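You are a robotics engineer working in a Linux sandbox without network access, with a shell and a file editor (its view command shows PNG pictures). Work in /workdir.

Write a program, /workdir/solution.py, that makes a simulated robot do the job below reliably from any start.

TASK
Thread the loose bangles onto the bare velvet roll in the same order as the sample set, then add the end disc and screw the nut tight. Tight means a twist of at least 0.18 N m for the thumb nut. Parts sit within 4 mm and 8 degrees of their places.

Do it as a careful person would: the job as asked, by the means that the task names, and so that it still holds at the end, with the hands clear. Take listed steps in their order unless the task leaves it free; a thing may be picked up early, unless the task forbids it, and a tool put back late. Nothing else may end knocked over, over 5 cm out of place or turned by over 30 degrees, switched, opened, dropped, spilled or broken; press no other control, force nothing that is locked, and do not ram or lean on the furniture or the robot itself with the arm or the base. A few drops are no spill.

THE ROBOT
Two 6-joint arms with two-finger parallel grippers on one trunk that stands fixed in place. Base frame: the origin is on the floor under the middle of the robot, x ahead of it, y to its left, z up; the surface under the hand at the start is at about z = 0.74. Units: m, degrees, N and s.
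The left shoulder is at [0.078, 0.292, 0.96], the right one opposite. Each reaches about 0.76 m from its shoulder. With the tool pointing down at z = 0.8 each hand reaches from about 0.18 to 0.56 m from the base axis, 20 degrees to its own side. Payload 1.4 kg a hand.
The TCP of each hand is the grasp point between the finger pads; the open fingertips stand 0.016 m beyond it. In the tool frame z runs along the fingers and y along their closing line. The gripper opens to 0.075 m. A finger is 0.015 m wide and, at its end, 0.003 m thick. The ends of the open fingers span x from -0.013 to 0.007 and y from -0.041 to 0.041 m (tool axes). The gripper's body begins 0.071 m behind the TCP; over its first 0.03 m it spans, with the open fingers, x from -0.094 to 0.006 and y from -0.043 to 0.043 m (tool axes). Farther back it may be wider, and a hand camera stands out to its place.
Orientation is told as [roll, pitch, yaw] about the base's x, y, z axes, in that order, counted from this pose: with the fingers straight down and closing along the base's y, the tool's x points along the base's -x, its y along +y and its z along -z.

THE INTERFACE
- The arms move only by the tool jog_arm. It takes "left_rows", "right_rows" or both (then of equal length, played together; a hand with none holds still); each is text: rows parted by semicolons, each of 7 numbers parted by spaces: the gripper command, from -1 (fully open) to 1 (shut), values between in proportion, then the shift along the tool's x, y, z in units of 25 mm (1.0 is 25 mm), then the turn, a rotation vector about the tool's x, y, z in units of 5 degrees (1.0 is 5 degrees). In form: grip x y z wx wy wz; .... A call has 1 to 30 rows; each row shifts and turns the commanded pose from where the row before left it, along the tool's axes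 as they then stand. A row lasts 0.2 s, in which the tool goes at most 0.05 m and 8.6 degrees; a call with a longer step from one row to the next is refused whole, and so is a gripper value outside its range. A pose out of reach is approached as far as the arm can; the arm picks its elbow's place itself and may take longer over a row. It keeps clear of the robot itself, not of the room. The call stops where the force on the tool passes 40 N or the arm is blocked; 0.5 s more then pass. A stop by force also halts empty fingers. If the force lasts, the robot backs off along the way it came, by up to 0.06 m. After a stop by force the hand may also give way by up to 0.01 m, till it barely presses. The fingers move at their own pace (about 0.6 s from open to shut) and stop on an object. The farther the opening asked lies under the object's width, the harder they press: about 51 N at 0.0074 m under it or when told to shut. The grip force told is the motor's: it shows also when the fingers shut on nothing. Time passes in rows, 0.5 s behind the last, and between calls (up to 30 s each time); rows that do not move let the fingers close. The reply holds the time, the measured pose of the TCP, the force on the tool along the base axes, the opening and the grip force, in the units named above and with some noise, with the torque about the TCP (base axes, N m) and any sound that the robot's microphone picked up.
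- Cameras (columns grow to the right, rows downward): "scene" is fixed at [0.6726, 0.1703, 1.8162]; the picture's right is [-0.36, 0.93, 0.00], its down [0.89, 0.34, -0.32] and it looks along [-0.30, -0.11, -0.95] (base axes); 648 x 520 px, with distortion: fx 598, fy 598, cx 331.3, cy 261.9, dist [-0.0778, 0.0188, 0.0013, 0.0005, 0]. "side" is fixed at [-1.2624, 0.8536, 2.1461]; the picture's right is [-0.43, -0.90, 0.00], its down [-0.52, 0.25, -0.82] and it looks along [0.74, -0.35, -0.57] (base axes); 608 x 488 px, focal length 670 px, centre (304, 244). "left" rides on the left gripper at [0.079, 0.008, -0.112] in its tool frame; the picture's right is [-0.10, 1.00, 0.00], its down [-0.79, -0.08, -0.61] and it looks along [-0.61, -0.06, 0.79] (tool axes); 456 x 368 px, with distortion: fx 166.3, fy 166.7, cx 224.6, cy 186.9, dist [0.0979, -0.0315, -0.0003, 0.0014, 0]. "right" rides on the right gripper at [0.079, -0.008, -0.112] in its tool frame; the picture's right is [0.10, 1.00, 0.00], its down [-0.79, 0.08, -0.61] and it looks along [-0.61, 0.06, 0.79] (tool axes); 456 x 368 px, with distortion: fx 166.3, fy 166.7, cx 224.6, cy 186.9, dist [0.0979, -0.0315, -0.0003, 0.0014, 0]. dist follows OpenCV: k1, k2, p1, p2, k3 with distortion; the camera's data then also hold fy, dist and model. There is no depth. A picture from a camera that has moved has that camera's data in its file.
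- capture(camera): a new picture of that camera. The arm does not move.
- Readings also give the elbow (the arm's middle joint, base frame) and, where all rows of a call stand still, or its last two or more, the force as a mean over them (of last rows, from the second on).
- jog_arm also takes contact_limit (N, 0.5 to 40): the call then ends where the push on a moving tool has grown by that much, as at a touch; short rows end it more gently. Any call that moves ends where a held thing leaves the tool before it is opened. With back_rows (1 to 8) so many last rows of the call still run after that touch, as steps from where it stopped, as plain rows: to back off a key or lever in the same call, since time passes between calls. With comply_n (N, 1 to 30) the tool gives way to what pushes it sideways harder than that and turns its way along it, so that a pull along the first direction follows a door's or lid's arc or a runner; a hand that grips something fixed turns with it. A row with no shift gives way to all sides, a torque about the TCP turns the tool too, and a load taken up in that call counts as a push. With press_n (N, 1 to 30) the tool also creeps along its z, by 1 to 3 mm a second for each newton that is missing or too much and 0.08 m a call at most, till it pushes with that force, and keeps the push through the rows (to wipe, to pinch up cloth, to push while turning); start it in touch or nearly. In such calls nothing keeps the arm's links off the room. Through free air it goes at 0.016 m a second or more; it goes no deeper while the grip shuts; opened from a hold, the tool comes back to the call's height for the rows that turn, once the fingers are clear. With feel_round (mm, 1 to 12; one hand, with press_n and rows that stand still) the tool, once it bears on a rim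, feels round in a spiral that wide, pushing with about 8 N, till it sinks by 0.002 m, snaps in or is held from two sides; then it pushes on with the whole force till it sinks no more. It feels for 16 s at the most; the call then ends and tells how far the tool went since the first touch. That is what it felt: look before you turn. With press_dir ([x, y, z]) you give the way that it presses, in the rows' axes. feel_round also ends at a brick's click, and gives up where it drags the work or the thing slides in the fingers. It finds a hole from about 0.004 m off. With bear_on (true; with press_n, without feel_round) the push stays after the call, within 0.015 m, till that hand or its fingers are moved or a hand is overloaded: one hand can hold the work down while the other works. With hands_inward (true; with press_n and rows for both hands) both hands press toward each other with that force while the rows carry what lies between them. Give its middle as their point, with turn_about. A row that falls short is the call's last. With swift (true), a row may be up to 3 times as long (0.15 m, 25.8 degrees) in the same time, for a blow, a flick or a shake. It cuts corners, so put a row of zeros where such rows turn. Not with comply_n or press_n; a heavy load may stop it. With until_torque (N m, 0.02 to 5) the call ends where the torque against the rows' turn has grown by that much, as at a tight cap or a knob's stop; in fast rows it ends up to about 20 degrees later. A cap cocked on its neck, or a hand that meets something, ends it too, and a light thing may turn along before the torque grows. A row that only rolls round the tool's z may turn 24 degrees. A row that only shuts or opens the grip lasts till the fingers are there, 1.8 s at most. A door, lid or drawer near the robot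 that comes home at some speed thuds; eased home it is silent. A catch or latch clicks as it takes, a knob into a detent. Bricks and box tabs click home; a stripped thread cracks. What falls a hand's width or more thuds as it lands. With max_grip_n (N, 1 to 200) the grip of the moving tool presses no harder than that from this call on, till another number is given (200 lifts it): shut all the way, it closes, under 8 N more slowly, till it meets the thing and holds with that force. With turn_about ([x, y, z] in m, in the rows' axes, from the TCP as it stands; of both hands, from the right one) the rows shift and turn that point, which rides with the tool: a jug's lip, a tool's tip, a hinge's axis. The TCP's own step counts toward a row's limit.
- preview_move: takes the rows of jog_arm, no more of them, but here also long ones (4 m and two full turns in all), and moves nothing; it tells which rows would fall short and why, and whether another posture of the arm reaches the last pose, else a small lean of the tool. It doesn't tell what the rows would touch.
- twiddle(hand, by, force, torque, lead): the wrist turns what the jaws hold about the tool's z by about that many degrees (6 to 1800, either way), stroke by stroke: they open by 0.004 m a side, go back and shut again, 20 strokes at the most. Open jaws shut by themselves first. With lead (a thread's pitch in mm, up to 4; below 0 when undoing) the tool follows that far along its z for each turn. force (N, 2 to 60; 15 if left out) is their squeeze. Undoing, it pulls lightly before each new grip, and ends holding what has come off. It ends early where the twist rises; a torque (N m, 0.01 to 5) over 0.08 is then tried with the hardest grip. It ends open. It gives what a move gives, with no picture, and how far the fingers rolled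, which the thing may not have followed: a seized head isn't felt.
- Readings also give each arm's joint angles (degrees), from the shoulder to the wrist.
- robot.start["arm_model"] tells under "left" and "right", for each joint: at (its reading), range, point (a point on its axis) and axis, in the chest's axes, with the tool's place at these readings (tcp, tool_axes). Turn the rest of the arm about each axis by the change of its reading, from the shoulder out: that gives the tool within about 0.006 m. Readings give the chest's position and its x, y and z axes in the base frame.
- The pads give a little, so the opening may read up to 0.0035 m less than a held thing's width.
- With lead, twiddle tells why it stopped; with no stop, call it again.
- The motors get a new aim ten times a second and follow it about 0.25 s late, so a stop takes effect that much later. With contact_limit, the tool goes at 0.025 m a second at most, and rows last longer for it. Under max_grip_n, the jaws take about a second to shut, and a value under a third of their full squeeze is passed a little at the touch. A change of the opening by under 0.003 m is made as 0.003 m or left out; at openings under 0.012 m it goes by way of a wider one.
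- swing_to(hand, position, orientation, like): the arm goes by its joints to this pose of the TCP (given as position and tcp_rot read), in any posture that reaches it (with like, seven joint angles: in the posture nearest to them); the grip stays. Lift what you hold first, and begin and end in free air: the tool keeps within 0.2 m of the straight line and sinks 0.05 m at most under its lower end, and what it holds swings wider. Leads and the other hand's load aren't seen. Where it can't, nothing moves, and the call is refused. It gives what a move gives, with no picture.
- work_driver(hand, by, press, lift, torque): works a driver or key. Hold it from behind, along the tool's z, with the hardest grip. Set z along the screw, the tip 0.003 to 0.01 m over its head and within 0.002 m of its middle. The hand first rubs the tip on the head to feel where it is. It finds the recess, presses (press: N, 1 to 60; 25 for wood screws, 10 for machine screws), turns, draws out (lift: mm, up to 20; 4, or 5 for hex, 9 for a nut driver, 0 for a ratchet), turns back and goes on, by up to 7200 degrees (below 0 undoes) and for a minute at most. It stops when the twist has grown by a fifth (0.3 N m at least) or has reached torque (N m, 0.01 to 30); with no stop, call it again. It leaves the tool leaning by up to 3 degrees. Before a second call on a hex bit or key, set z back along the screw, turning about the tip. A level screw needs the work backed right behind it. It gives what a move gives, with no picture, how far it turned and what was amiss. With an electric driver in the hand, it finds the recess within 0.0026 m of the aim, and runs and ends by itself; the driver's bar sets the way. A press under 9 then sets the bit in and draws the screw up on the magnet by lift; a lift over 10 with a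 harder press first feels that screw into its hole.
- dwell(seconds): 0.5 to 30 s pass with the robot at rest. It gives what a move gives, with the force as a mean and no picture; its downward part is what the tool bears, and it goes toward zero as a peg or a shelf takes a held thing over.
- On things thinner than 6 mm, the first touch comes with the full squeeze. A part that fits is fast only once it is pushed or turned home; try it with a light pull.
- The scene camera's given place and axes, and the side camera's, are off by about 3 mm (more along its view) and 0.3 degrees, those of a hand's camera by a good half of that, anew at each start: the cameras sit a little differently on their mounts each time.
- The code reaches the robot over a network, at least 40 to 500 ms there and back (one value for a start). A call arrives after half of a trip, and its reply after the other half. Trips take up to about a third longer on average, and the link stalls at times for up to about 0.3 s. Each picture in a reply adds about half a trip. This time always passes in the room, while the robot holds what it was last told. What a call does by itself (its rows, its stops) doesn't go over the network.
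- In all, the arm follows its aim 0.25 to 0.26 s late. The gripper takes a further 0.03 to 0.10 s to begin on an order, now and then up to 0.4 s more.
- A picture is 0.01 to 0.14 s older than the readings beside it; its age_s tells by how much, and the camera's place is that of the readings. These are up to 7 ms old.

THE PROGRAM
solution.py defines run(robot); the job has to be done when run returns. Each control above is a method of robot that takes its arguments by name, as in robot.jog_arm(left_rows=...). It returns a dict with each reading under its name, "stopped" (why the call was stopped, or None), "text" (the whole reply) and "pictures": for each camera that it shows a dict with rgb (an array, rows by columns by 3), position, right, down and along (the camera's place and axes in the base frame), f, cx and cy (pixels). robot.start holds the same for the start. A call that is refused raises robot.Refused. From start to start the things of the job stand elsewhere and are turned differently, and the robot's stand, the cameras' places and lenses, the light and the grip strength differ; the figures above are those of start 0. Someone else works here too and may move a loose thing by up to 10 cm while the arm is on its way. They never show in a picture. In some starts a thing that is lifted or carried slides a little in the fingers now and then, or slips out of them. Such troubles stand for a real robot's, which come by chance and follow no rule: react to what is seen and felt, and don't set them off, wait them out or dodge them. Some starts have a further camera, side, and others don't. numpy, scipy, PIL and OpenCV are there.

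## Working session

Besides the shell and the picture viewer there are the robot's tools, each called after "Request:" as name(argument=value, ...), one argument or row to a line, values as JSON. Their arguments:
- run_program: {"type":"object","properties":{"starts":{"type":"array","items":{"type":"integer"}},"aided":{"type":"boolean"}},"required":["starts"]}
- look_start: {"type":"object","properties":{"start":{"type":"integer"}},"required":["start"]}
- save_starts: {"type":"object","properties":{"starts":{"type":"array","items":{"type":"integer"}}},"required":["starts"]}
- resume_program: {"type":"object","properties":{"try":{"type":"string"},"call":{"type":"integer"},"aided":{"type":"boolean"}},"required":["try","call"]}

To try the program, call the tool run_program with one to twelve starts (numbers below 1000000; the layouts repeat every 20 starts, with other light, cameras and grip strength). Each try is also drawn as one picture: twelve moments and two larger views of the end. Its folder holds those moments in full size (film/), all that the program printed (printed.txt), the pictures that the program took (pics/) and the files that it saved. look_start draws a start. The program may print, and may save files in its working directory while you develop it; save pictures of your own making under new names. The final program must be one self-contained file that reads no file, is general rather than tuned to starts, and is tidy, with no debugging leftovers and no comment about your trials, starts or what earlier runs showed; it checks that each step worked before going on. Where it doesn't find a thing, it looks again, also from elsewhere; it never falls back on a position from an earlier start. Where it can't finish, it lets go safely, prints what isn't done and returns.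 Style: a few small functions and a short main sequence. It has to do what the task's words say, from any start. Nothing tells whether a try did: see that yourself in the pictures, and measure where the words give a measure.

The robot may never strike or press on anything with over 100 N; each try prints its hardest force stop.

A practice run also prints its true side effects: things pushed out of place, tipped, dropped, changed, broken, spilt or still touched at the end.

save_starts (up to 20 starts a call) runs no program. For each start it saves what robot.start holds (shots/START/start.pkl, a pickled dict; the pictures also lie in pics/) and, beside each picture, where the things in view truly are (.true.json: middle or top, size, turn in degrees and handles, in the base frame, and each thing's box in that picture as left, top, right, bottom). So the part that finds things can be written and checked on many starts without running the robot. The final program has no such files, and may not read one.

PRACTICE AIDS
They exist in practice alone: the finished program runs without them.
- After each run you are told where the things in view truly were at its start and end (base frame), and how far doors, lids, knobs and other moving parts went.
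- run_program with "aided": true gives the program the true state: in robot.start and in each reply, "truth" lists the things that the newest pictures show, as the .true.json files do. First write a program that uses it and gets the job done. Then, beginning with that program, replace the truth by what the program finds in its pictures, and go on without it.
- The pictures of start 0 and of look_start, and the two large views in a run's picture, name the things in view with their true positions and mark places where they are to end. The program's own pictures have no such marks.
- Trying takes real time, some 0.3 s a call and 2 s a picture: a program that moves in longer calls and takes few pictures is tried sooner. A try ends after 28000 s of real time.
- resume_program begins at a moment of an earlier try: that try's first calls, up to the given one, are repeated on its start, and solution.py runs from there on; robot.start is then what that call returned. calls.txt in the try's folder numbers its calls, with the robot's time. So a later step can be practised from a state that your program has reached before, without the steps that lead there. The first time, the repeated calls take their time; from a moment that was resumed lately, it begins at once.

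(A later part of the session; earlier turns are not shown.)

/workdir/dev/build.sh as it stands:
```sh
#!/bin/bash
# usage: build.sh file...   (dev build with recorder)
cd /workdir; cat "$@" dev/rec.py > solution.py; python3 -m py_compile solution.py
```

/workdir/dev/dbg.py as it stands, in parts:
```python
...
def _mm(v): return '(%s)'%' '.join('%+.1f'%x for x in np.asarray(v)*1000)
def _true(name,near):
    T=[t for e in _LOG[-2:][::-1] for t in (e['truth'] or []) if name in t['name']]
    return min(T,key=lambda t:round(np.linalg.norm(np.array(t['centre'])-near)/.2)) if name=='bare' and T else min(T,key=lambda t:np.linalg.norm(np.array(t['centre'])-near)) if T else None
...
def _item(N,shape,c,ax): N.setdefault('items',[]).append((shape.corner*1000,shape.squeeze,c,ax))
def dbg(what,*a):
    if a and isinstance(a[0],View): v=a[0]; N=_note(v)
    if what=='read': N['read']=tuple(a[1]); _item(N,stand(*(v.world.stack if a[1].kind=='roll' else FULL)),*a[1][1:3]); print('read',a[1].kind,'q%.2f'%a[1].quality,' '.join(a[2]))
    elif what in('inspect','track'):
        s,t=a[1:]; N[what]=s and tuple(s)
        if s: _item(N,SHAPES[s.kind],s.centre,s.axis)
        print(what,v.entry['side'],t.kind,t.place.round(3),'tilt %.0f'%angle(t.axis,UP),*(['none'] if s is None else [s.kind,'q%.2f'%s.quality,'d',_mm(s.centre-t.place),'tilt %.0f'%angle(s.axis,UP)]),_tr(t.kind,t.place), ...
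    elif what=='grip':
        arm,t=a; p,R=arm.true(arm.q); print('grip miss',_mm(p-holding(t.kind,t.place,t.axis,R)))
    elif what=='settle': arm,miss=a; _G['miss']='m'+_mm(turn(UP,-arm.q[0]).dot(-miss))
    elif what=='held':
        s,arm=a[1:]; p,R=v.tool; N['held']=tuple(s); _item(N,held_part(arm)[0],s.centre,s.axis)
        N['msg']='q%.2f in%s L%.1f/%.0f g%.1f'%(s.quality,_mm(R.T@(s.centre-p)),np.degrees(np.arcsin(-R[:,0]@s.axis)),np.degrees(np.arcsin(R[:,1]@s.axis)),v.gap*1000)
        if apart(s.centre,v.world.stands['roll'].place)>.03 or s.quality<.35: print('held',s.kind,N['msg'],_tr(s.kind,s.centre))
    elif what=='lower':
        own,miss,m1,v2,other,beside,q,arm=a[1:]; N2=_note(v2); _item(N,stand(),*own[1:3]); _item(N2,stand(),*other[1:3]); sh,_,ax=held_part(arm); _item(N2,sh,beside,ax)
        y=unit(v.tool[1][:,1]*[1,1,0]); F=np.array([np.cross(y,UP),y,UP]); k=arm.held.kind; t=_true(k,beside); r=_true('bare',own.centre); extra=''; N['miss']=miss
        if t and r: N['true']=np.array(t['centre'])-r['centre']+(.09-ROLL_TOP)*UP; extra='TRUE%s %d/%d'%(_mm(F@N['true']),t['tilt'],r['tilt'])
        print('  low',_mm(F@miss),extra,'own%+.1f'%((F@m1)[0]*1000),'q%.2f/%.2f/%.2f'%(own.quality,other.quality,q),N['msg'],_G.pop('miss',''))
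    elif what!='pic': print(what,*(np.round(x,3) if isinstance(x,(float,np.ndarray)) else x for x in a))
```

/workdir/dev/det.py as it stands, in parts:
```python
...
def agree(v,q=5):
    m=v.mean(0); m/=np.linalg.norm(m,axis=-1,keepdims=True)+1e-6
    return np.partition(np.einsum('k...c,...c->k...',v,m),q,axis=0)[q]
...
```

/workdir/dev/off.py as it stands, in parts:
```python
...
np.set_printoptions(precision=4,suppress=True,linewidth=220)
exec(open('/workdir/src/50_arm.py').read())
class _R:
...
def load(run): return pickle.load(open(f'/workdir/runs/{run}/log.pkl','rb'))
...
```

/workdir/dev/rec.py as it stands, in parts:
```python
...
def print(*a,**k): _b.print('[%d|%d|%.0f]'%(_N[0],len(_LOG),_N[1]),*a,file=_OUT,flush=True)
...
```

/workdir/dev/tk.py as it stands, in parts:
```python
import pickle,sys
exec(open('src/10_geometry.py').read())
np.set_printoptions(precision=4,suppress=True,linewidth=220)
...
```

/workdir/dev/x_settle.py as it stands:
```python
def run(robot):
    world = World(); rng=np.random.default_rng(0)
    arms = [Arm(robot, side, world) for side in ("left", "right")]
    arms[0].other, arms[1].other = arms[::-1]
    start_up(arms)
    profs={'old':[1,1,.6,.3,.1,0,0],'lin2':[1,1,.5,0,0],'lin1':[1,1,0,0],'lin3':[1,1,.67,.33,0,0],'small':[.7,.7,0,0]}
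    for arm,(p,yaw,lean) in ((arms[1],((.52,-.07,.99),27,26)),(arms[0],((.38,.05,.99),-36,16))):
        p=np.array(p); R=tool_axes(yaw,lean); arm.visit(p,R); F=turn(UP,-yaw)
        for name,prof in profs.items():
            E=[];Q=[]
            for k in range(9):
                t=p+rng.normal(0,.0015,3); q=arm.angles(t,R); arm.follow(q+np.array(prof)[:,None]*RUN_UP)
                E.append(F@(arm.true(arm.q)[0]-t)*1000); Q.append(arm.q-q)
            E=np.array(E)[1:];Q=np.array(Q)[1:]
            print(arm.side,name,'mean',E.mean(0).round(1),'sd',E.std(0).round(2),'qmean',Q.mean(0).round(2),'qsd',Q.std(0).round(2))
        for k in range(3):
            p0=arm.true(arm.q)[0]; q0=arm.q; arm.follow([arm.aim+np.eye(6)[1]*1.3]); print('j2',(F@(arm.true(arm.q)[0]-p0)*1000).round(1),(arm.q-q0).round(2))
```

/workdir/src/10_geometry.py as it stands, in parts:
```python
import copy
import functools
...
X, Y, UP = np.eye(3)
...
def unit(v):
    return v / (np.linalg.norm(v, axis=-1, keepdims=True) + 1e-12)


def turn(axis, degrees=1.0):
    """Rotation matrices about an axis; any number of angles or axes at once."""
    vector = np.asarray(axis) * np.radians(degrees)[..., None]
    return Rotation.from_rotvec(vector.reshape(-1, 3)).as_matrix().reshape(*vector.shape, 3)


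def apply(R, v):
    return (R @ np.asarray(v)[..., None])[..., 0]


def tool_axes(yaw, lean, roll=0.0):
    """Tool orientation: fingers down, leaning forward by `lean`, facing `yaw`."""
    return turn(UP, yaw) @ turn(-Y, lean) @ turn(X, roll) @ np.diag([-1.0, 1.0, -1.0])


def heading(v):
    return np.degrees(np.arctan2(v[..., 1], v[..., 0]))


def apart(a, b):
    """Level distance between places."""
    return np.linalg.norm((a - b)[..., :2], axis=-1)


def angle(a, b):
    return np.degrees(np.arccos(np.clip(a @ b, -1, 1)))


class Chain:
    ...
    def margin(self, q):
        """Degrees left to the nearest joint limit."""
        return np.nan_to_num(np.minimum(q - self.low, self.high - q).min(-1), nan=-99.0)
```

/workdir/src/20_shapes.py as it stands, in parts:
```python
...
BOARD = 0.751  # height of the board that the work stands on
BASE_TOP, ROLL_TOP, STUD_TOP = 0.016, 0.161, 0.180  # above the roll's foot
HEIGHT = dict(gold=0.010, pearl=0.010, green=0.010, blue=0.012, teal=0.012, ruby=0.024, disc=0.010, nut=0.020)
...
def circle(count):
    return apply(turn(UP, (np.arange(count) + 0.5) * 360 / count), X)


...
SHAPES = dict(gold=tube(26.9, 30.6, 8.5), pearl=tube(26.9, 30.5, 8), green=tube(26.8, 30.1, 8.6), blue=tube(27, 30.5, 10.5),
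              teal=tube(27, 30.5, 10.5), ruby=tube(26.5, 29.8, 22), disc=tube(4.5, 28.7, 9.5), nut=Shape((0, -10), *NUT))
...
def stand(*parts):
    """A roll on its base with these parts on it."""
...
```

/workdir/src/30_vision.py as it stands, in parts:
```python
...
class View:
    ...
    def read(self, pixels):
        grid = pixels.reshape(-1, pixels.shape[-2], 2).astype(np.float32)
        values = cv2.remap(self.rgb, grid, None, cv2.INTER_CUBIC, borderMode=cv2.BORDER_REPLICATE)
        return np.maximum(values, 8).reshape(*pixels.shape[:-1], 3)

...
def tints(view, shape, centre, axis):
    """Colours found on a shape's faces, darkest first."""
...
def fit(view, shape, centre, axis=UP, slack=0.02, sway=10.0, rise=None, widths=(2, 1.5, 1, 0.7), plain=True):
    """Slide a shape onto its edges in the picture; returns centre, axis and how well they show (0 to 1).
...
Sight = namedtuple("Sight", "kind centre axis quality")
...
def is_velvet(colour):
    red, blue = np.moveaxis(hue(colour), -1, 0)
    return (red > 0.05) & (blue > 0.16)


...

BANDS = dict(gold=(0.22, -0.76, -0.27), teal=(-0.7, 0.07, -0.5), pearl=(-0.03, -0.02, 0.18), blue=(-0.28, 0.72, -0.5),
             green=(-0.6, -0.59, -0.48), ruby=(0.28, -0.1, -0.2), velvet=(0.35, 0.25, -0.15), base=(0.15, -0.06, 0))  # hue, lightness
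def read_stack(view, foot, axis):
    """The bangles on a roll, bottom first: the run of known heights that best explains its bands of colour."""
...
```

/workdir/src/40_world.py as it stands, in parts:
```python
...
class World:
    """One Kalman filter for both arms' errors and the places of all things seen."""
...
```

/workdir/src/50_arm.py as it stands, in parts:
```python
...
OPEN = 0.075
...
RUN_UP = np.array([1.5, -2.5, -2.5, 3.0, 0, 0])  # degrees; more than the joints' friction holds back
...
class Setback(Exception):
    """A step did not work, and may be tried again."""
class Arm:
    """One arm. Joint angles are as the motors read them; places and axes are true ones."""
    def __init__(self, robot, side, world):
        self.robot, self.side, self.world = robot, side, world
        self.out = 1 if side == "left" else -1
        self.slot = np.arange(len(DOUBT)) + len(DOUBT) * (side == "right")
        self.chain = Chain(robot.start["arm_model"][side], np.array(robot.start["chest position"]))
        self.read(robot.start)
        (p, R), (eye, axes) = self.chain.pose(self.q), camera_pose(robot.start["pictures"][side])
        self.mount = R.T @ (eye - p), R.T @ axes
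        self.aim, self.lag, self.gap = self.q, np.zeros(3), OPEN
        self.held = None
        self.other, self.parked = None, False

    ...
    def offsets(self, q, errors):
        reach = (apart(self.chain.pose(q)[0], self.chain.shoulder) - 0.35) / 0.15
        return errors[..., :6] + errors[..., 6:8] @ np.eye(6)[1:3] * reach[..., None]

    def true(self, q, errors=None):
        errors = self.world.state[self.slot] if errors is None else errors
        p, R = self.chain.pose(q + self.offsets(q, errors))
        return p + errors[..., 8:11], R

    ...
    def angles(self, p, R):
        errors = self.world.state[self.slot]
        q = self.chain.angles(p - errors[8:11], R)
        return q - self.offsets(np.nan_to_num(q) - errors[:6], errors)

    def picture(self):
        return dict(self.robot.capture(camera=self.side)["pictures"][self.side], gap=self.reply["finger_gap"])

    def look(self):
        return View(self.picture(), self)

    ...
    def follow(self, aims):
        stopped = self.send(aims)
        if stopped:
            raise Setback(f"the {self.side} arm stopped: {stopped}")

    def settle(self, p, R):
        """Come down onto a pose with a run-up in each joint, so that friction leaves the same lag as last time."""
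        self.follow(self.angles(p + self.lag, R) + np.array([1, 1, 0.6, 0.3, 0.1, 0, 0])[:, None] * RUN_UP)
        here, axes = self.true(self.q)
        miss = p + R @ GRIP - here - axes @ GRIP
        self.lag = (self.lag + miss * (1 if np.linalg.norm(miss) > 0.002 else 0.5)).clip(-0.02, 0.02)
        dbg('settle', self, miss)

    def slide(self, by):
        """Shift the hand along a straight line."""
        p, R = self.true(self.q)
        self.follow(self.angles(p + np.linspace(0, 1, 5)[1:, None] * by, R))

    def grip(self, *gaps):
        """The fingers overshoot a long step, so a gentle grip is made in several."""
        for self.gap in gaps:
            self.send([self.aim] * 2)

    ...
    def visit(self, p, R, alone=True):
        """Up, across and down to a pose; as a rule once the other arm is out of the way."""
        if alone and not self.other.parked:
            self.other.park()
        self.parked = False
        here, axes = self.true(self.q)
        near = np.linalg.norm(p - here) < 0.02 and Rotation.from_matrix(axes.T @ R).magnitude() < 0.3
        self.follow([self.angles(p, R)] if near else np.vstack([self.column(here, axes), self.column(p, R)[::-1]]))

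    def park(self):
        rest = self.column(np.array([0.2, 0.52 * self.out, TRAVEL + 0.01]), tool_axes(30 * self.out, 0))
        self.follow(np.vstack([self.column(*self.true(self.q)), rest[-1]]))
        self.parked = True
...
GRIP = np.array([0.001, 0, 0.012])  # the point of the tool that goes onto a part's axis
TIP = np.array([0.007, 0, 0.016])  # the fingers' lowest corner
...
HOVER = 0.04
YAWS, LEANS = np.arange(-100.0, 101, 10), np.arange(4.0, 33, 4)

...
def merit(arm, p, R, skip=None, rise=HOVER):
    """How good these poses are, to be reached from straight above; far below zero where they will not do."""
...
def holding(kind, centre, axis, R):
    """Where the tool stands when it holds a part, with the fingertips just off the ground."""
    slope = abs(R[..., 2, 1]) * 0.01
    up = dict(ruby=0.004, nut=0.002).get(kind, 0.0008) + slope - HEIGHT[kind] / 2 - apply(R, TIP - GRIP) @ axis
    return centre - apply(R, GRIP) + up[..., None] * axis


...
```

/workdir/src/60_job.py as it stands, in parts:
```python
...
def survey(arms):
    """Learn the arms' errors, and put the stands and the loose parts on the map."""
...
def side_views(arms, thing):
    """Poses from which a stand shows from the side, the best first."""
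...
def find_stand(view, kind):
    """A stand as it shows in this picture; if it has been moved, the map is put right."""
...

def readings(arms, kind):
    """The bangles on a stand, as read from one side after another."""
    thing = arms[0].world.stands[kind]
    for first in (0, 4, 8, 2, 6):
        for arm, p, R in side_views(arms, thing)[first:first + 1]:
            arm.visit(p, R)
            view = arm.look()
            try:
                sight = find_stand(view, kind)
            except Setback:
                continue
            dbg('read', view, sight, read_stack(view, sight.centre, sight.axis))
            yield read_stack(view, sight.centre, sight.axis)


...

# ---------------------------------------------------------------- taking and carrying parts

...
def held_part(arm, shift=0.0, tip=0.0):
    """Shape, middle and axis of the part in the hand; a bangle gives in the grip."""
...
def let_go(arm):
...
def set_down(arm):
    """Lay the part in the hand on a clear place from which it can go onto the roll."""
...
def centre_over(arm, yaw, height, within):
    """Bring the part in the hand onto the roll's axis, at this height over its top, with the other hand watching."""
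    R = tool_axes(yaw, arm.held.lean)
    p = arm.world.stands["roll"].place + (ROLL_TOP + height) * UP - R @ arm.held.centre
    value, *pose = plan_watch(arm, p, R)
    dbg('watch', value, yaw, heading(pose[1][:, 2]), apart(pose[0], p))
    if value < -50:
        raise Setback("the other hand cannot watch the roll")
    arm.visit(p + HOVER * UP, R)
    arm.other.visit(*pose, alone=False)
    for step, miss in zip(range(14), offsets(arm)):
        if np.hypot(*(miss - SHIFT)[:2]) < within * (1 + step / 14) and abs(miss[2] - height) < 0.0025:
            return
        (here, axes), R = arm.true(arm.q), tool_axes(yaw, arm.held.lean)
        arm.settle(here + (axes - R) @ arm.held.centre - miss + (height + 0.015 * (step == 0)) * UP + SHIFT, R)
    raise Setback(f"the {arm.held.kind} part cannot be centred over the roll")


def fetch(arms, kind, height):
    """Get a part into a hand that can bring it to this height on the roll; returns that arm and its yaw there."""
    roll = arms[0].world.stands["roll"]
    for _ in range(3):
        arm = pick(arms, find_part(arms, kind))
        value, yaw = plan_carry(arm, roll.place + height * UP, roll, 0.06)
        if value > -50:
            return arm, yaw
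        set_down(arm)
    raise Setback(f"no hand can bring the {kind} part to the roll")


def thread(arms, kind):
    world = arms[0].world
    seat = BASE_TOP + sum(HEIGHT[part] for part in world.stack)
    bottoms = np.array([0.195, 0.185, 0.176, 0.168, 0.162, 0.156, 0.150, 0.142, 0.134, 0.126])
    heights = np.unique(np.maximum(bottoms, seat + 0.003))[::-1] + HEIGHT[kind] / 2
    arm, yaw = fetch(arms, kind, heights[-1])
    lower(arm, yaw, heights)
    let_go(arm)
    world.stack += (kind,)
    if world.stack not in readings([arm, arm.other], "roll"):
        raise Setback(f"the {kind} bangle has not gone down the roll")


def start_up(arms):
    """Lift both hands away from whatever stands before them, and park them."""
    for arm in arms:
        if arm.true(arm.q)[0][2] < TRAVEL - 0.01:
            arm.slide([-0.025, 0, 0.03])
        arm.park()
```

View /workdir/view/a.png

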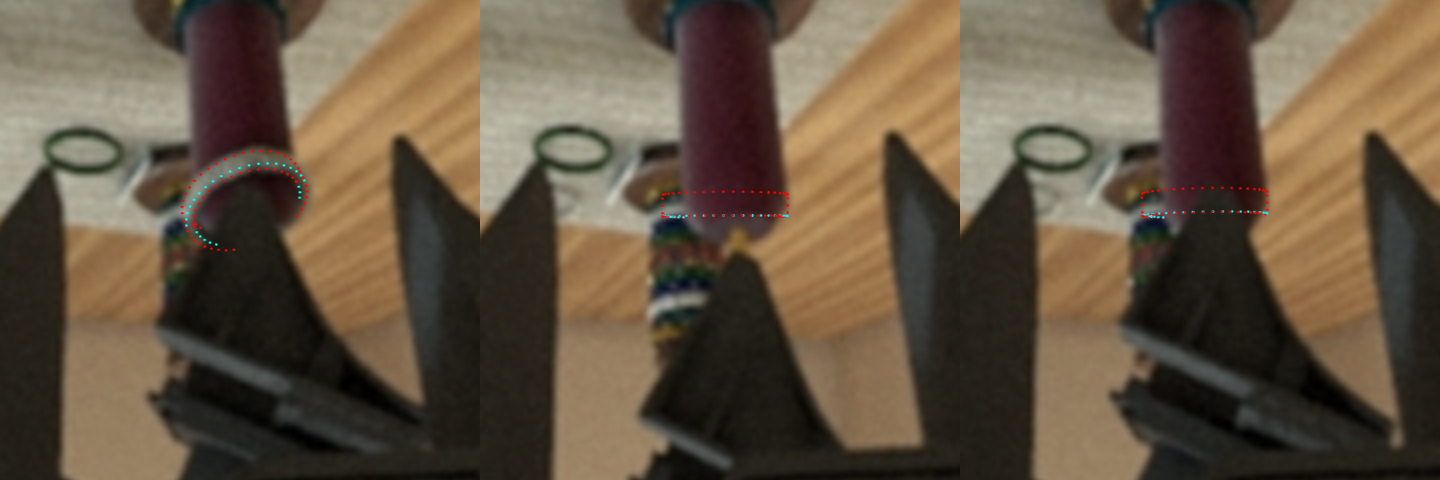

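```bash
cd /workdir; python3 - <<'EOF'
import re
p='src/50_arm.py'; s=open(p).read()
s=s.replace('''        self.aim, self.lag, self.gap = self.q, np.zeros(3), OPEN
''','''        self.aim, self.gap = self.q, OPEN
        self.lag, self.settled = np.array([0.001, -0.0015, -0.006]), 0  # outward, sideways and up
''')
a=s.index('    def settle('); b=s.index('    def slide(')
s=s[:a]+'''    def settle(self, p, R, within=1.0):
        """Come down onto a pose with a run-up in each joint, so that friction leaves about the same lag as last time."""
        facing = turn(UP, heading(p - self.chain.shoulder))
        for _ in range(8):
            self.follow(self.angles(p + facing @ self.lag, R) + np.array([1, 1, 0.6, 0.3, 0.1, 0, 0])[:, None] * RUN_UP)
            here, axes = self.true(self.q)
            miss = p + R @ GRIP - here - axes @ GRIP
            self.settled += 1
            self.lag = (self.lag + miss @ facing * max(0.3, 0.8 / self.settled ** 0.5)).clip(-0.02, 0.02)
            dbg('settle', self, miss)
            if np.linalg.norm(miss * [1, 1, 0.3]) < within:
                break

    def sink(self, depth):
        """Go on straight down from a settled pose; returns how far the hand went."""
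        p, R = self.true(self.q)
        self.follow(self.aim - self.angles(p, R) + self.angles(p - np.linspace(0, depth, 7)[1:, None] * UP, R))
        return p[2] - self.true(self.q)[0][2]

'''+s[b:]
s=s.replace('''        self.parked = False
        here, axes''','''        self.parked, self.settled = False, 0
        here, axes''')
s=s.replace("up = dict(ruby=0.004, nut=0.002).get(kind, 0.0008)","up = dict(ruby=0.004, nut=0.002).get(kind, -0.0005)")
s+='''

def plan_poke(arms, roll, caught):
    """Arm and pose with one open finger over the high side of a bangle that hangs on the roll."""
    high, options = unit((roll.axis - caught.axis) * [1, 1, 0]), []
    for arm in arms:
        R = tool_axes(heading(roll.centre - arm.chain.shoulder) + YAWS, LEANS[:, None]).reshape(-1, 3, 3)
        toward = R[:, :, 1] @ high
        tip = roll.centre + (caught.centre - roll.centre) @ roll.axis * roll.axis + 0.018 * UP
        p = tip - apply(R, TIP - 0.004 * X) - (np.sign(toward) * (OPEN / 2 - 0.027))[:, None] * R[:, :, 1]
        value = merit(arm, p, R, arm.world.stands["roll"], 0.02) + 10 * abs(toward) - abs(R[:, 2, 0]) * 3
        options.append((value.max(), arm, p[value.argmax()], R[value.argmax()]))
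    return max(options, key=lambda option: option[0])


def plan_strokes(arms, nut):
    """Arm and orientations, in clockwise steps, of a wide stroke round the nut."""
    options = []
    for arm in arms:
        for lean in LEANS:
            R = tool_axes(heading(nut - arm.chain.shoulder) + np.arange(96, -97, -STEP), lean)
            value = merit(arm, holding("nut", nut, UP, R), R, arm.world.stands["roll"], 0.01)
            options += [(count + value[first:first + count].min() - lean / 8, arm, R[first:first + count])
                        for count in range(4, 11) for first in range(len(R) - count + 1)]
    return max(options, key=lambda option: option[0])
'''
s=s.replace("YAWS, LEANS =","STEP = 12  # degrees of the nut's turn between two readings of the twist\nYAWS, LEANS =")
open(p,'w').write(s)

p='src/30_vision.py'; s=open(p).read()
s=s.replace('''BANDS = dict(''','''def caught_bangle(view, roll, kind, seat):
    """A bangle that hangs aslant on the roll above its seat, if there is one."""
    view.screens = [(stand(), roll.centre, roll.axis)]
    sights = [Sight(kind, *fit(view, SHAPES[kind], roll.centre + height * roll.axis, unit(roll.axis + 0.3 * way), slack=0.003, sway=8))
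              for height in np.arange(0.152, seat, -0.007) for way in circle(6)]
    sights = [sight for sight in sights if sight.quality > 0.55 and angle(sight.axis, roll.axis) > 8
              and (sight.centre - roll.centre) @ roll.axis > seat + 0.004
              and is_velvet(tints(view, SHAPES[kind], sight.centre, sight.axis)).mean() < 0.3]
    return max(sights, key=lambda sight: sight.quality, default=None)


BANDS = dict(''')
open(p,'w').write(s)

p='src/60_job.py'; s=open(p).read()
a=s.index('def readings('); b=s.index('# ---------------------------------------------------------------- taking')
s=s[:a]+'''def side_looks(arms, kind, watcher=None):
    """A stand as it shows from one side after another; a hand that is watching it looks first."""
    poses = side_views(arms, arms[0].world.stands[kind])
    for arm, *pose in [(watcher,)] * bool(watcher) + [poses[i] for i in (0, 4, 8, 2, 6, 1) if i < len(poses)]:
        if pose:
            arm.visit(*pose)
        view = arm.look()
        with contextlib.suppress(Setback):
            yield view, find_stand(view, kind)


def read_sample(arms):
    """The order of the sample set, once two readings agree."""
    seen = []
    for view, sample in side_looks(arms, "sample"):
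        order = read_stack(view, sample.centre, sample.axis)
        dbg('read', view, sample, order)
        if order and order in seen:
            return order
        seen.append(order)
    raise Setback("the sample set cannot be read")


'''+s[b:]
a=s.index('    for step, miss in zip(range(14)'); b=s.index('def fetch(')
s=s[:a]+'''    for step, miss in zip(range(10), offsets(arm)):
        if np.hypot(*miss[:2]) < within * (1 + step / 10) and abs(miss[2] - height) < 0.002:
            return
        (here, axes), R = arm.true(arm.q), tool_axes(yaw, arm.held.lean)
        goal = here + (axes - R) @ arm.held.centre - miss + height * UP
        if step:
            arm.settle(goal, R, 0.0005)
        else:
            arm.settle(goal + 0.012 * UP, R, 0.002)
    raise Setback(f"the {arm.held.kind} part cannot be centred over the roll")


'''+s[b:]
a=s.index('def thread('); b=s.index('def start_up(')
s=s[:a]+'''def put_bangle(arms, kind):
    """Hold a bangle over the roll's bevel and let it slide down; returns the hand that watches."""
    height = HEIGHT[kind] / 2 - 0.0065
    arm, yaw = fetch(arms, kind, ROLL_TOP + height)
    centre_over(arm, yaw, height, 0.0006)
    let_go(arm)
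    return arm.other


def poke(arms, roll, caught):
    """Push the high side of a caught bangle down with a fingertip."""
    value, arm, p, R = plan_poke(arms, roll, caught)
    dbg('poke', value, arm.side, heading(R[:, 1]), heading(-caught.axis))
    if value < -50 or caught.centre[2] < BOARD + 0.11:
        raise Setback(f"the {caught.kind} bangle is caught out of reach")
    arm.visit(p + HOVER * UP, R)
    arm.settle(p + 0.01 * UP, R)
    own = find_stand(arm.look(), "roll")
    arm.settle(p + (own.centre + 0.15 * own.axis - roll.centre - 0.15 * roll.axis) * [1, 1, 0], R, 0.0008)
    dbg('sunk', arm.sink(0.022))
    arm.slide(0.05 * UP)


def bangle_is_on(arms, kind, watcher):
    """Has the bangle come down onto the stack? If it hangs on the roll, it is helped down."""
    below, misses = sum(HEIGHT[part] for part in arms[0].world.stack), 0
    for view, roll in side_looks(arms, "roll", watcher):
        order = read_stack(view, roll.centre, roll.axis)
        caught = caught_bangle(view, roll, kind, BASE_TOP + below + HEIGHT[kind] / 2)
        dbg('check', view, roll, order, caught, kind)
        if caught:
            poke(arms, roll, caught)
        elif sum(HEIGHT[part] for part in order) > below + HEIGHT[kind] - 0.005:
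            return True
        elif (misses := misses + 1) == 2:
            break
    return False


def put_disc(arms, kind):
    """Lower the disc over the stud onto the roll; returns the hand that watches."""
    arm, yaw = fetch(arms, kind, ROLL_TOP + HEIGHT[kind] / 2)
    for _ in range(3):
        centre_over(arm, yaw, STUD_TOP - ROLL_TOP + HEIGHT[kind] / 2 + 0.004, 0.0006)
        sunk = arm.sink(0.024)
        dbg('sunk', sunk)
        if sunk > 0.014:
            let_go(arm)
            return arm.other
    raise Setback("the disc does not go over the stud")


def put_nut(arms, kind):
    """Set the nut on the stud and give it its first turn; returns the hand that watches."""
    arm, yaw = fetch(arms, kind, STUD_TOP + HEIGHT[kind] / 2)
    centre_over(arm, yaw, STUD_TOP - ROLL_TOP + HEIGHT[kind] / 2 + 0.003, 0.0005)
    arm.other.park()
    dbg('sunk', arm.sink(0.012))
    (p, R), pivot = arm.true(arm.aim), held_part(arm)[1]
    turns = turn(UP, -np.arange(6, 91, 6))
    aims = arm.angles(pivot + apply(turns, p - pivot), turns @ R)
    aims = aims[np.cumprod(arm.chain.margin(aims) > 1) > 0]
    dbg('first', len(aims) * 6)
    arm.follow(aims)
    dbg('nut', arm)
    arm.slide(0 * UP)
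    let_go(arm)
    dbg('nut', arm)


def cap_is_on(arms, kind, watcher):
    """Does the disc or the nut sit level on the roll's axis?"""
    height = ROLL_TOP + 0.0055 if kind == "disc" else STUD_TOP + 0.008
    for _, (view, roll) in zip(range(3), side_looks(arms, "roll", watcher)):
        view.screens = []
        seat = roll.centre + height * roll.axis
        sight = Sight(kind, *fit(view, SHAPES[kind], seat, roll.axis, slack=0.003, sway=2))
        dbg('cap', view, roll, sight, seat)
        if sight.quality > 0.45 and np.linalg.norm(sight.centre - seat) < 0.005:
            return True
    return False


def free_hands(arms):
    """After a setback: lay down what a hand still holds, and open it."""
    for arm in arms:
        if arm.held:
            with contextlib.suppress(Setback):
                set_down(arm)
        arm.grip(OPEN)
        arm.held = None


def add(arms, kind):
    """Put one part on the roll, and see that it is there."""
    put, is_on = dict(disc=(put_disc, cap_is_on), nut=(put_nut, cap_is_on)).get(kind, (put_bangle, bangle_is_on))
    for _ in range(6):
        try:
            watcher = put(arms, kind)
        except Setback as reason:
            print(f"{reason}; trying again")
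            watcher = free_hands(arms)
        if is_on(arms, kind, watcher):
            arms[0].world.stack += (kind,)
            return
    raise Setback(f"the {kind} part does not get onto the roll")


# ---------------------------------------------------------------- screwing the nut tight

def tighten(arms):
    """Turn the nut stroke by stroke, pressing the roll onto the board, till the twist has risen well above its free run."""
    world = arms[0].world
    nut = world.stands["roll"].place + (STUD_TOP + 0.004) * UP
    value, arm, axes = plan_strokes(arms, nut)
    dbg('strokes', value, arm.side, len(axes), np.degrees(np.arcsin(-axes[0, 2, 0])))
    if value < -50:
        raise Setback("the nut is out of reach")
    press = 0.11 * apart(nut, arm.chain.shoulder) ** 2 * UP
    lags, free = np.zeros((len(axes), 3)), []
    arm.grip(0.05)
    arm.visit(holding("nut", nut, UP, axes[0]) + HOVER * UP, axes[0])
    for stroke in range(int(12 * 360 / STEP / (len(axes) - 1))):
        view = arm.look()
        roll = find_stand(view, "roll")
        nut += (roll.centre + (STUD_TOP + 0.004) * roll.axis - nut) * (0.5 if stroke else 1)
        dbg('stroke', view, roll, nut)
        places = holding("nut", nut, UP, axes)
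        arm.settle(places[0], axes[0], 0.0015)
        lift = (arm.true(arm.aim)[0][2] - places[0, 2]) * UP
        arm.grip(0.034, 0.023)
        twists = []
        for i, (p, R) in enumerate(zip(places, axes)):
            arm.follow([arm.angles(p + lags[i] + lift - press, R)])
            here, tool = arm.true(arm.q)
            miss = (p + R @ GRIP - here - tool @ GRIP) * [1, 1, 0]
            lags[i] = (lags[i] + 0.4 * miss).clip(-0.008, 0.008)
            twists.append(arm.reply["torque"][2])
            rise = twists[-1] - np.median([run[i] for run in free[-5:]]) if len(free) > 2 else 0
            dbg('twist', arm, i, miss, rise)
            if rise > 0.24:
                break
        dbg('nut', arm)
        arm.follow([arm.angles(p + lags[i] + 0.002 * UP, R)])
        arm.grip(0.05)
        if rise > 0.24:
            return let_go(arm)
        free.append(twists)
        arm.follow(arm.angles(places + 0.004 * UP, axes)[::-1])
    raise Setback("the nut does not come tight")


# ---------------------------------------------------------------- the job

'''+s[b:]+'''

def run(robot):
    world = World()
    arms = [Arm(robot, side, world) for side in ("left", "right")]
    arms[0].other, arms[1].other = arms[::-1]
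    try:
        start_up(arms)
        survey(arms)
        world.parts = read_sample(arms) + ("disc", "nut")
        for kind in world.parts:
            dbg('=====', kind)
            add(arms, kind)
        tighten(arms)
        print("The set is threaded and the nut is tight.")
    except (Setback, robot.Refused) as reason:
        print(f"Not finished: {reason}. On the roll: {', '.join(world.stack) or 'nothing'}; the nut is not tight.")
        free_hands(arms)
    for arm in arms:
        arm.park()
'''
open(p,'w').write(s)
s=open('src/10_geometry.py').read().replace('import copy','import contextlib\nimport copy'); open('src/10_geometry.py','w').write(s)

p='dev/dbg.py'; s=open(p).read()
s=s.replace('''    elif what!='pic':''','''    elif what=='check':
        roll,order,c,k=a[1:]; _item(N,stand(*v.world.stack),*roll[1:3]); t=_true(k,roll.centre+.09*UP)
        if c: _item(N,SHAPES[k],c.centre,c.axis)
        T=[t for t in v.entry['truth'] or [] if 'bangle' in t['name'] and k in t['name'] and apart(np.array(t['centre']),roll.centre)<.03]
        print('check q%.2f'%roll.quality,' '.join(order),'|',c and 'CAUGHT z%.0f tilt %.0f q%.2f'%((c.centre-roll.centre)[2]*1000,angle(c.axis,UP),c.quality),[(t['centre'][2],t['tilt']) for t in T])
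    elif what=='cap':
        roll,s,seat=a[1:]; _item(N,stand(*v.world.stack),*roll[1:3]); _item(N,SHAPES[s.kind],s.centre,s.axis); t=_true(s.kind,seat); print('cap',s.kind,'q%.2f'%s.quality,_mm(s.centre-seat),t and (t['centre'],t['tilt']))
    elif what=='stroke':
        roll,nut=a[1:]; _item(N,stand(*v.world.stack),*roll[1:3]); t=_true('nut',nut); r=_true('bare',nut); _G['s']='stroke q%.2f'%roll.quality+(' T%s nut z%.3f %4.0f roll %s %4.0f/%d'%(_mm(nut-t['centre']),t['centre'][2],t['turn'],r['centre'][:2],r['turn'],r['tilt']) if t and r else ''); _G['tw']=[]
    elif what=='twist': arm,i,miss,rise=a; _G['tw'].append((arm.reply['torque'][2],np.linalg.norm(miss)*1000,arm.reply['force'][2],rise))
    elif what=='nut':
        if 's' in _G: W=np.array(_G['tw']); print(_G.pop('s'),'tw',' '.join('%3.0f'%x for x in W[:,0]*100),'| miss %.1f fz %.0f rise %.2f'%(W[:,1].max(),W[:,2].mean(),W[:,3].max()))
        else: a[0].other.picture(); t=_true('nut',UP); r=_true('bare',UP); print('nut',t and (t['centre'],t['turn'],t['tilt']),r and r['centre'],a[0].reply['force'])
    elif what!='pic':''')
s=s.replace("_G['miss']='m'+_mm(turn(UP,-arm.q[0]).dot(-miss))","_G['n']=_G.get('n',0)*('miss' in _G)+1; _G['miss']='m%d'%_G['n']+_mm(turn(UP,-arm.q[0]).dot(-miss))")
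open(p,'w').write(s)
EOF
python3 -c "
import pickle;D=pickle.load(open('/workdir/runs/022_start203/log.pkl','rb'));print(D['log'][89]['truth'][0])"; bash dev/build.sh src/*.py dev/dbg.py
```

```text
{'name': 'bare bangle roll', 'centre': [0.528, -0.065, 0.841], 'size': [0.11, 0.11, 0.18], 'yaw': -89.0, 'tilt': 0, 'foot_top_z': [0.751, 0.931]}
```

```bash
cd /workdir; sed -i "s/\['turn'\]/['yaw']/g" dev/dbg.py; bash dev/build.sh src/*.py dev/dbg.py
```

```text
(no output)
```

Request:
run_program(
  starts=[200,203,206,211],
  aided=true,
)

```text
start 200: the program ran to its end; ended at 323 s after 99 calls; force stops 0; side effects: none; picture: runs/024_start200/film.png
truly, at the start (base frame, m): bare bangle roll middle [0.375, 0.025, 0.841], turned -90.0 degrees; gold chain bangle middle [0.238, -0.109, 0.756], turned -123.0 degrees; teal silk bangle middle [0.321, 0.429, 0.746], turned 128.0 degrees; pearl bangle middle [0.352, -0.334, 0.753], turned -178.0 degrees; blue silk bangle middle [0.268, 0.146, 0.757], turned -173.0 degrees; green silk bangle middle [0.345, -0.18, 0.756], turned -90.0 degrees; broad ruby bangle middle [0.498, 0.164, 0.762], turned 31.0 degrees; green silk bangle middle [0.245, 0.325, 0.756], turned -90.0 degrees; blue silk bangle middle [0.395, -0.076, 0.757], turned -2.0 degrees; pearl bangle middle [0.361, 0.165, 0.756], turned 161.0 degrees; teal silk bangle middle [0.245, -0.275, 0.757], turned -90.0 degrees; gold chain bangle middle [0.24, 0.245, 0.756], turned 98.0 degrees; end disc middle [0.424, 0.319, 0.756], turned 116.0 degrees; thumb nut middle [0.245, 0.025, 0.761], turned -90.0 degrees; sample bangle set middle [0.444, -0.19, 0.847], turned -90.0 degrees; bangle set board middle [0.345, 0.025, 0.745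], turned -90.0 degrees
truly, at the end (base frame, m): bare bangle roll middle [0.375, 0.025, 0.841], turned -90.0 degrees; gold chain bangle middle [0.376, 0.024, 0.778], turned -74.0 degrees; teal silk bangle middle [0.321, 0.429, 0.746], turned 128.0 degrees; pearl bangle middle [0.352, -0.334, 0.753], turned -178.0 degrees; blue silk bangle middle [0.268, 0.146, 0.757], turned -173.0 degrees; green silk bangle middle [0.345, -0.18, 0.756], turned -90.0 degrees; broad ruby bangle middle [0.498, 0.164, 0.762], turned 31.0 degrees; green silk bangle middle [0.245, 0.325, 0.756], turned -90.0 degrees; blue silk bangle middle [0.395, -0.076, 0.757], turned -2.0 degrees; pearl bangle middle [0.361, 0.165, 0.756], turned 161.0 degrees; teal silk bangle middle [0.245, -0.275, 0.757], turned -90.0 degrees; gold chain bangle middle [0.24, 0.245, 0.756], turned 98.0 degrees; end disc middle [0.424, 0.319, 0.756], turned 116.0 degrees; thumb nut middle [0.245, 0.025, 0.761], turned -90.0 degrees; sample bangle set middle [0.444, -0.19, 0.847], turned -90.0 degrees

start 203: the program ran to its end; ended at 401 s after 159 calls; force stops 0; side effects: none; picture: runs/024_start203/film.png
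truly, at the start (base frame, m): bare bangle roll middle [0.528, -0.065, 0.841], turned -89.0 degrees; gold chain bangle middle [0.377, -0.235, 0.756], turned 166.0 degrees; teal silk bangle middle [0.405, 0.323, 0.746], turned -72.0 degrees; pearl bangle middle [0.502, -0.365, 0.756], turned -89.0 degrees; blue silk bangle middle [0.359, -0.138, 0.757], turned -133.0 degrees; green silk bangle middle [0.501, -0.271, 0.756], turned -89.0 degrees; broad ruby bangle middle [0.587, 0.063, 0.763], turned 163.0 degrees; green silk bangle middle [0.393, 0.233, 0.756], turned -89.0 degrees; blue silk bangle middle [0.496, 0.05, 0.757], turned -3.0 degrees; pearl bangle middle [0.523, 0.164, 0.756], turned -52.0 degrees; teal silk bangle middle [0.349, -0.38, 0.755], turned 88.0 degrees; gold chain bangle middle [0.388, 0.057, 0.756], turned 98.0 degrees; end disc middle [0.576, 0.272, 0.756], turned -22.0 degrees; thumb nut middle [0.411, -0.025, 0.761], turned -116.0 degrees; bangle set board middle [0.498, -0.066, 0.745], turned -89.0 degrees; sample bangle set middle [0.6, -0.279, 0.847], turned -89.0 degrees
truly, at the end (base frame, m): bare bangle roll middle [0.528, -0.065, 0.841], turned -89.0 degrees; gold chain bangle middle [0.527, -0.066, 0.778], turned -166.0 degrees; teal silk bangle middle [0.405, 0.323, 0.746], turned -72.0 degrees; pearl bangle middle [0.502, -0.366, 0.756], turned -89.0 degrees; blue silk bangle middle [0.359, -0.138, 0.757], turned -133.0 degrees; green silk bangle middle [0.501, -0.271, 0.756], turned -89.0 degrees; broad ruby bangle middle [0.587, 0.063, 0.763], turned 163.0 degrees; green silk bangle middle [0.393, 0.233, 0.756], turned -89.0 degrees; blue silk bangle middle [0.496, 0.05, 0.757], turned -3.0 degrees; pearl bangle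 middle [0.523, 0.164, 0.756], turned -52.0 degrees; teal silk bangle middle [0.528, -0.065, 0.789], turned 140.0 degrees; gold chain bangle middle [0.388, 0.057, 0.756], turned 98.0 degrees; end disc middle [0.576, 0.272, 0.756], turned -22.0 degrees; thumb nut middle [0.411, -0.025, 0.761], turned -116.0 degrees

start 206: the program ran to its end; ended at 333 s after 127 calls; force stops 0; side effects: none; picture: runs/024_start206/film.png
truly, at the start (base frame, m): bare bangle roll middle [0.381, -0.059, 0.841], turned -135.0 degrees; gold chain bangle middle [0.263, -0.206, 0.756], turned -91.0 degrees; teal silk bangle middle [0.365, 0.368, 0.746], turned -130.0 degrees; pearl bangle middle [0.386, -0.386, 0.751], turned -121.0 degrees; blue silk bangle middle [0.219, 0.052, 0.757], turned 163.0 degrees; green silk bangle middle [0.343, -0.219, 0.756], turned -89.0 degrees; broad ruby bangle middle [0.498, 0.152, 0.76], turned 44.0 degrees; green silk bangle middle [0.323, 0.261, 0.756], turned -135.0 degrees; blue silk bangle middle [0.205, -0.079, 0.757], turned -81.0 degrees; pearl bangle middle [0.326, 0.127, 0.756], turned 159.0 degrees; teal silk bangle middle [0.244, -0.315, 0.757], turned -89.0 degrees; gold chain bangle middle [0.236, 0.19, 0.756], turned -89.0 degrees; end disc middle [0.438, 0.278, 0.756], turned 12.0 degrees; thumb nut middle [0.24, -0.015, 0.761], turned -89.0 degrees; sample bangle set middle [0.442, -0.227, 0.847], turned -89.0 degrees; bangle set board middle [0.34, -0.014, 0.745], turned -89.0 degrees
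truly, at the end (base frame, m): bare bangle roll middle [0.381, -0.059, 0.841], turned -135.0 degrees; gold chain bangle middle [0.381, -0.06, 0.778], turned -69.0 degrees; teal silk bangle middle [0.365, 0.368, 0.746], turned -130.0 degrees; pearl bangle middle [0.386, -0.386, 0.751], turned -121.0 degrees; blue silk bangle middle [0.219, 0.052, 0.757], turned 163.0 degrees; green silk bangle middle [0.343, -0.219, 0.756], turned -89.0 degrees; broad ruby bangle middle [0.498, 0.152, 0.76], turned 44.0 degrees; green silk bangle middle [0.323, 0.261, 0.756], turned -135.0 degrees; blue silk bangle middle [0.205, -0.079, 0.757], turned -81.0 degrees; pearl bangle middle [0.326, 0.127, 0.756], turned 159.0 degrees; teal silk bangle middle [0.244, -0.315, 0.757], turned -89.0 degrees; gold chain bangle middle [0.236, 0.19, 0.756], turned -89.0 degrees; end disc middle [0.438, 0.278, 0.756], turned 12.0 degrees; thumb nut middle [0.24, -0.015, 0.761], turned -89.0 degrees; sample bangle set middle [0.442, -0.227, 0.847], turned -89.0 degrees

start 211: the program ran to its end; ended at 494 s after 183 calls; force stops 0; side effects: none; picture: runs/024_start211/film.png
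truly, at the start (base frame, m): bare bangle roll middle [0.384, -0.068, 0.841], turned -141.0 degrees; gold chain bangle middle [0.258, -0.294, 0.756], turned -69.0 degrees; teal silk bangle middle [0.316, 0.368, 0.746], turned -98.0 degrees; pearl bangle middle [0.369, -0.361, 0.756], turned -67.0 degrees; blue silk bangle middle [0.218, 0.053, 0.757], turned -3.0 degrees; green silk bangle middle [0.345, -0.23, 0.756], turned -90.0 degrees; broad ruby bangle middle [0.531, 0.251, 0.752], turned 146.0 degrees; green silk bangle middle [0.224, 0.281, 0.756], turned 24.0 degrees; blue silk bangle middle [0.374, 0.089, 0.757], turned -162.0 degrees; pearl bangle middle [0.345, 0.18, 0.756], turned -90.0 degrees; teal silk bangle middle [0.239, -0.123, 0.757], turned -16.0 degrees; gold chain bangle middle [0.212, 0.166, 0.756], turned -145.0 degrees; end disc middle [0.326, 0.274, 0.756], turned -172.0 degrees; thumb nut middle [0.245, -0.025, 0.761], turned -90.0 degrees; bangle set board middle [0.345, -0.025, 0.745], turned -90.0 degrees; sample bangle set middle [0.444, -0.24, 0.847], turned -90.0 degrees
truly, at the end (base frame, m): bare bangle roll middle [0.384, -0.068, 0.841], turned -141.0 degrees; gold chain bangle middle [0.384, -0.067, 0.778], turned 34.0 degrees; teal silk bangle middle [0.384, -0.068, 0.789], turned -178.0 degrees; pearl bangle middle [0.369, -0.361, 0.756], turned -67.0 degrees; blue silk bangle middle [0.218, 0.053, 0.757], turned -3.0 degrees; green silk bangle middle [0.345, -0.23, 0.756], turned -90.0 degrees; broad ruby bangle middle [0.531, 0.251, 0.752], turned 146.0 degrees; green silk bangle middle [0.224, 0.281, 0.756], turned 24.0 degrees; blue silk bangle middle [0.374, 0.089, 0.757], turned -162.0 degrees; pearl bangle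 middle [0.345, 0.18, 0.756], turned -90.0 degrees; teal silk bangle middle [0.239, -0.123, 0.757], turned -16.0 degrees; gold chain bangle middle [0.212, 0.166, 0.756], turned -145.0 degrees; end disc middle [0.326, 0.274, 0.756], turned -172.0 degrees; thumb nut middle [0.245, -0.025, 0.761], turned -90.0 degrees; sample bangle set middle [0.444, -0.24, 0.847], turned -90.0 degrees
```

```bash
cd /workdir; for r in runs/024_*; do echo "## $r"; grep -v -e ' low ' -e track -e 'grip miss' -e watch -e 'left the tool' -e inspect -e ' held ' -e '=====' -e heard $r/out.txt | cut -c1-170 | head -40; done
```

```text
## runs/024_start200
[51|17|196] read sample q0.63 gold teal pearl blue green ruby green blue pearl teal gold
[57|18|222] read sample q0.60 gold teal pearl blue green ruby green blue pearl teal gold
[93|30|299] check q0.73 gold | CAUGHT z41 tilt 29 q0.63 [(0.778, 0)]
[93|30|299] poke 14.857 left 48.737 44.973
[93|30|299] Not finished: the gold bangle is caught out of reach. On the roll: nothing; the nut is not tight.
[99|30|323] cpu 49.878663947999996
## runs/024_start203
[50|17|172] read sample q0.62 gold teal pearl blue green ruby green blue pearl teal gold
[52|18|179] read sample q0.62 gold teal pearl blue green ruby green blue pearl teal gold
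[99|32|266] check q0.70 gold | None [(0.778, 0)]
[153|46|379] check q0.66 gold teal | CAUGHT z47 tilt 9 q0.70 [(0.789, 0)]
[153|46|379] poke 14.054 right 146.573 -38.884
[153|46|379] Not finished: the teal bangle is caught out of reach. On the roll: gold; the nut is not tight.
[159|46|401] cpu 61.365522525
## runs/024_start206
[51|17|176] read sample q0.59 gold teal pearl blue green ruby green blue pearl teal gold
[54|18|184] read sample q0.63 gold teal pearl blue green ruby green blue pearl teal gold
[121|36|311] check q0.72 gold | CAUGHT z45 tilt 27 q0.57 [(0.778, 0)]
[121|36|311] poke 14.792 left 31.629 37.921
[121|36|311] Not finished: the gold bangle is caught out of reach. On the roll: nothing; the nut is not tight.
[127|36|333] cpu 52.862107265
## runs/024_start211
[51|17|178] read sample q0.65 gold teal pearl blue green ruby green blue pearl teal gold
[54|18|186] read sample q0.67 gold teal pearl blue green ruby green blue pearl teal gold
[76|25|242] the gold part and the roll do not show together; trying again
[90|27|280] check q0.75  | None []
[95|28|302] check q0.78  | None []
[135|40|383] check q0.71 gold | None [(0.778, 0)]
[177|52|471] check q0.68 pearl teal | CAUGHT z40 tilt 8 q0.70 [(0.789, 0)]
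[177|52|471] poke 14.604 left 10.806 22.619
[177|52|471] Not finished: the teal bangle is caught out of reach. On the roll: gold; the nut is not tight.
[183|52|494] cpu 67.144494491
```

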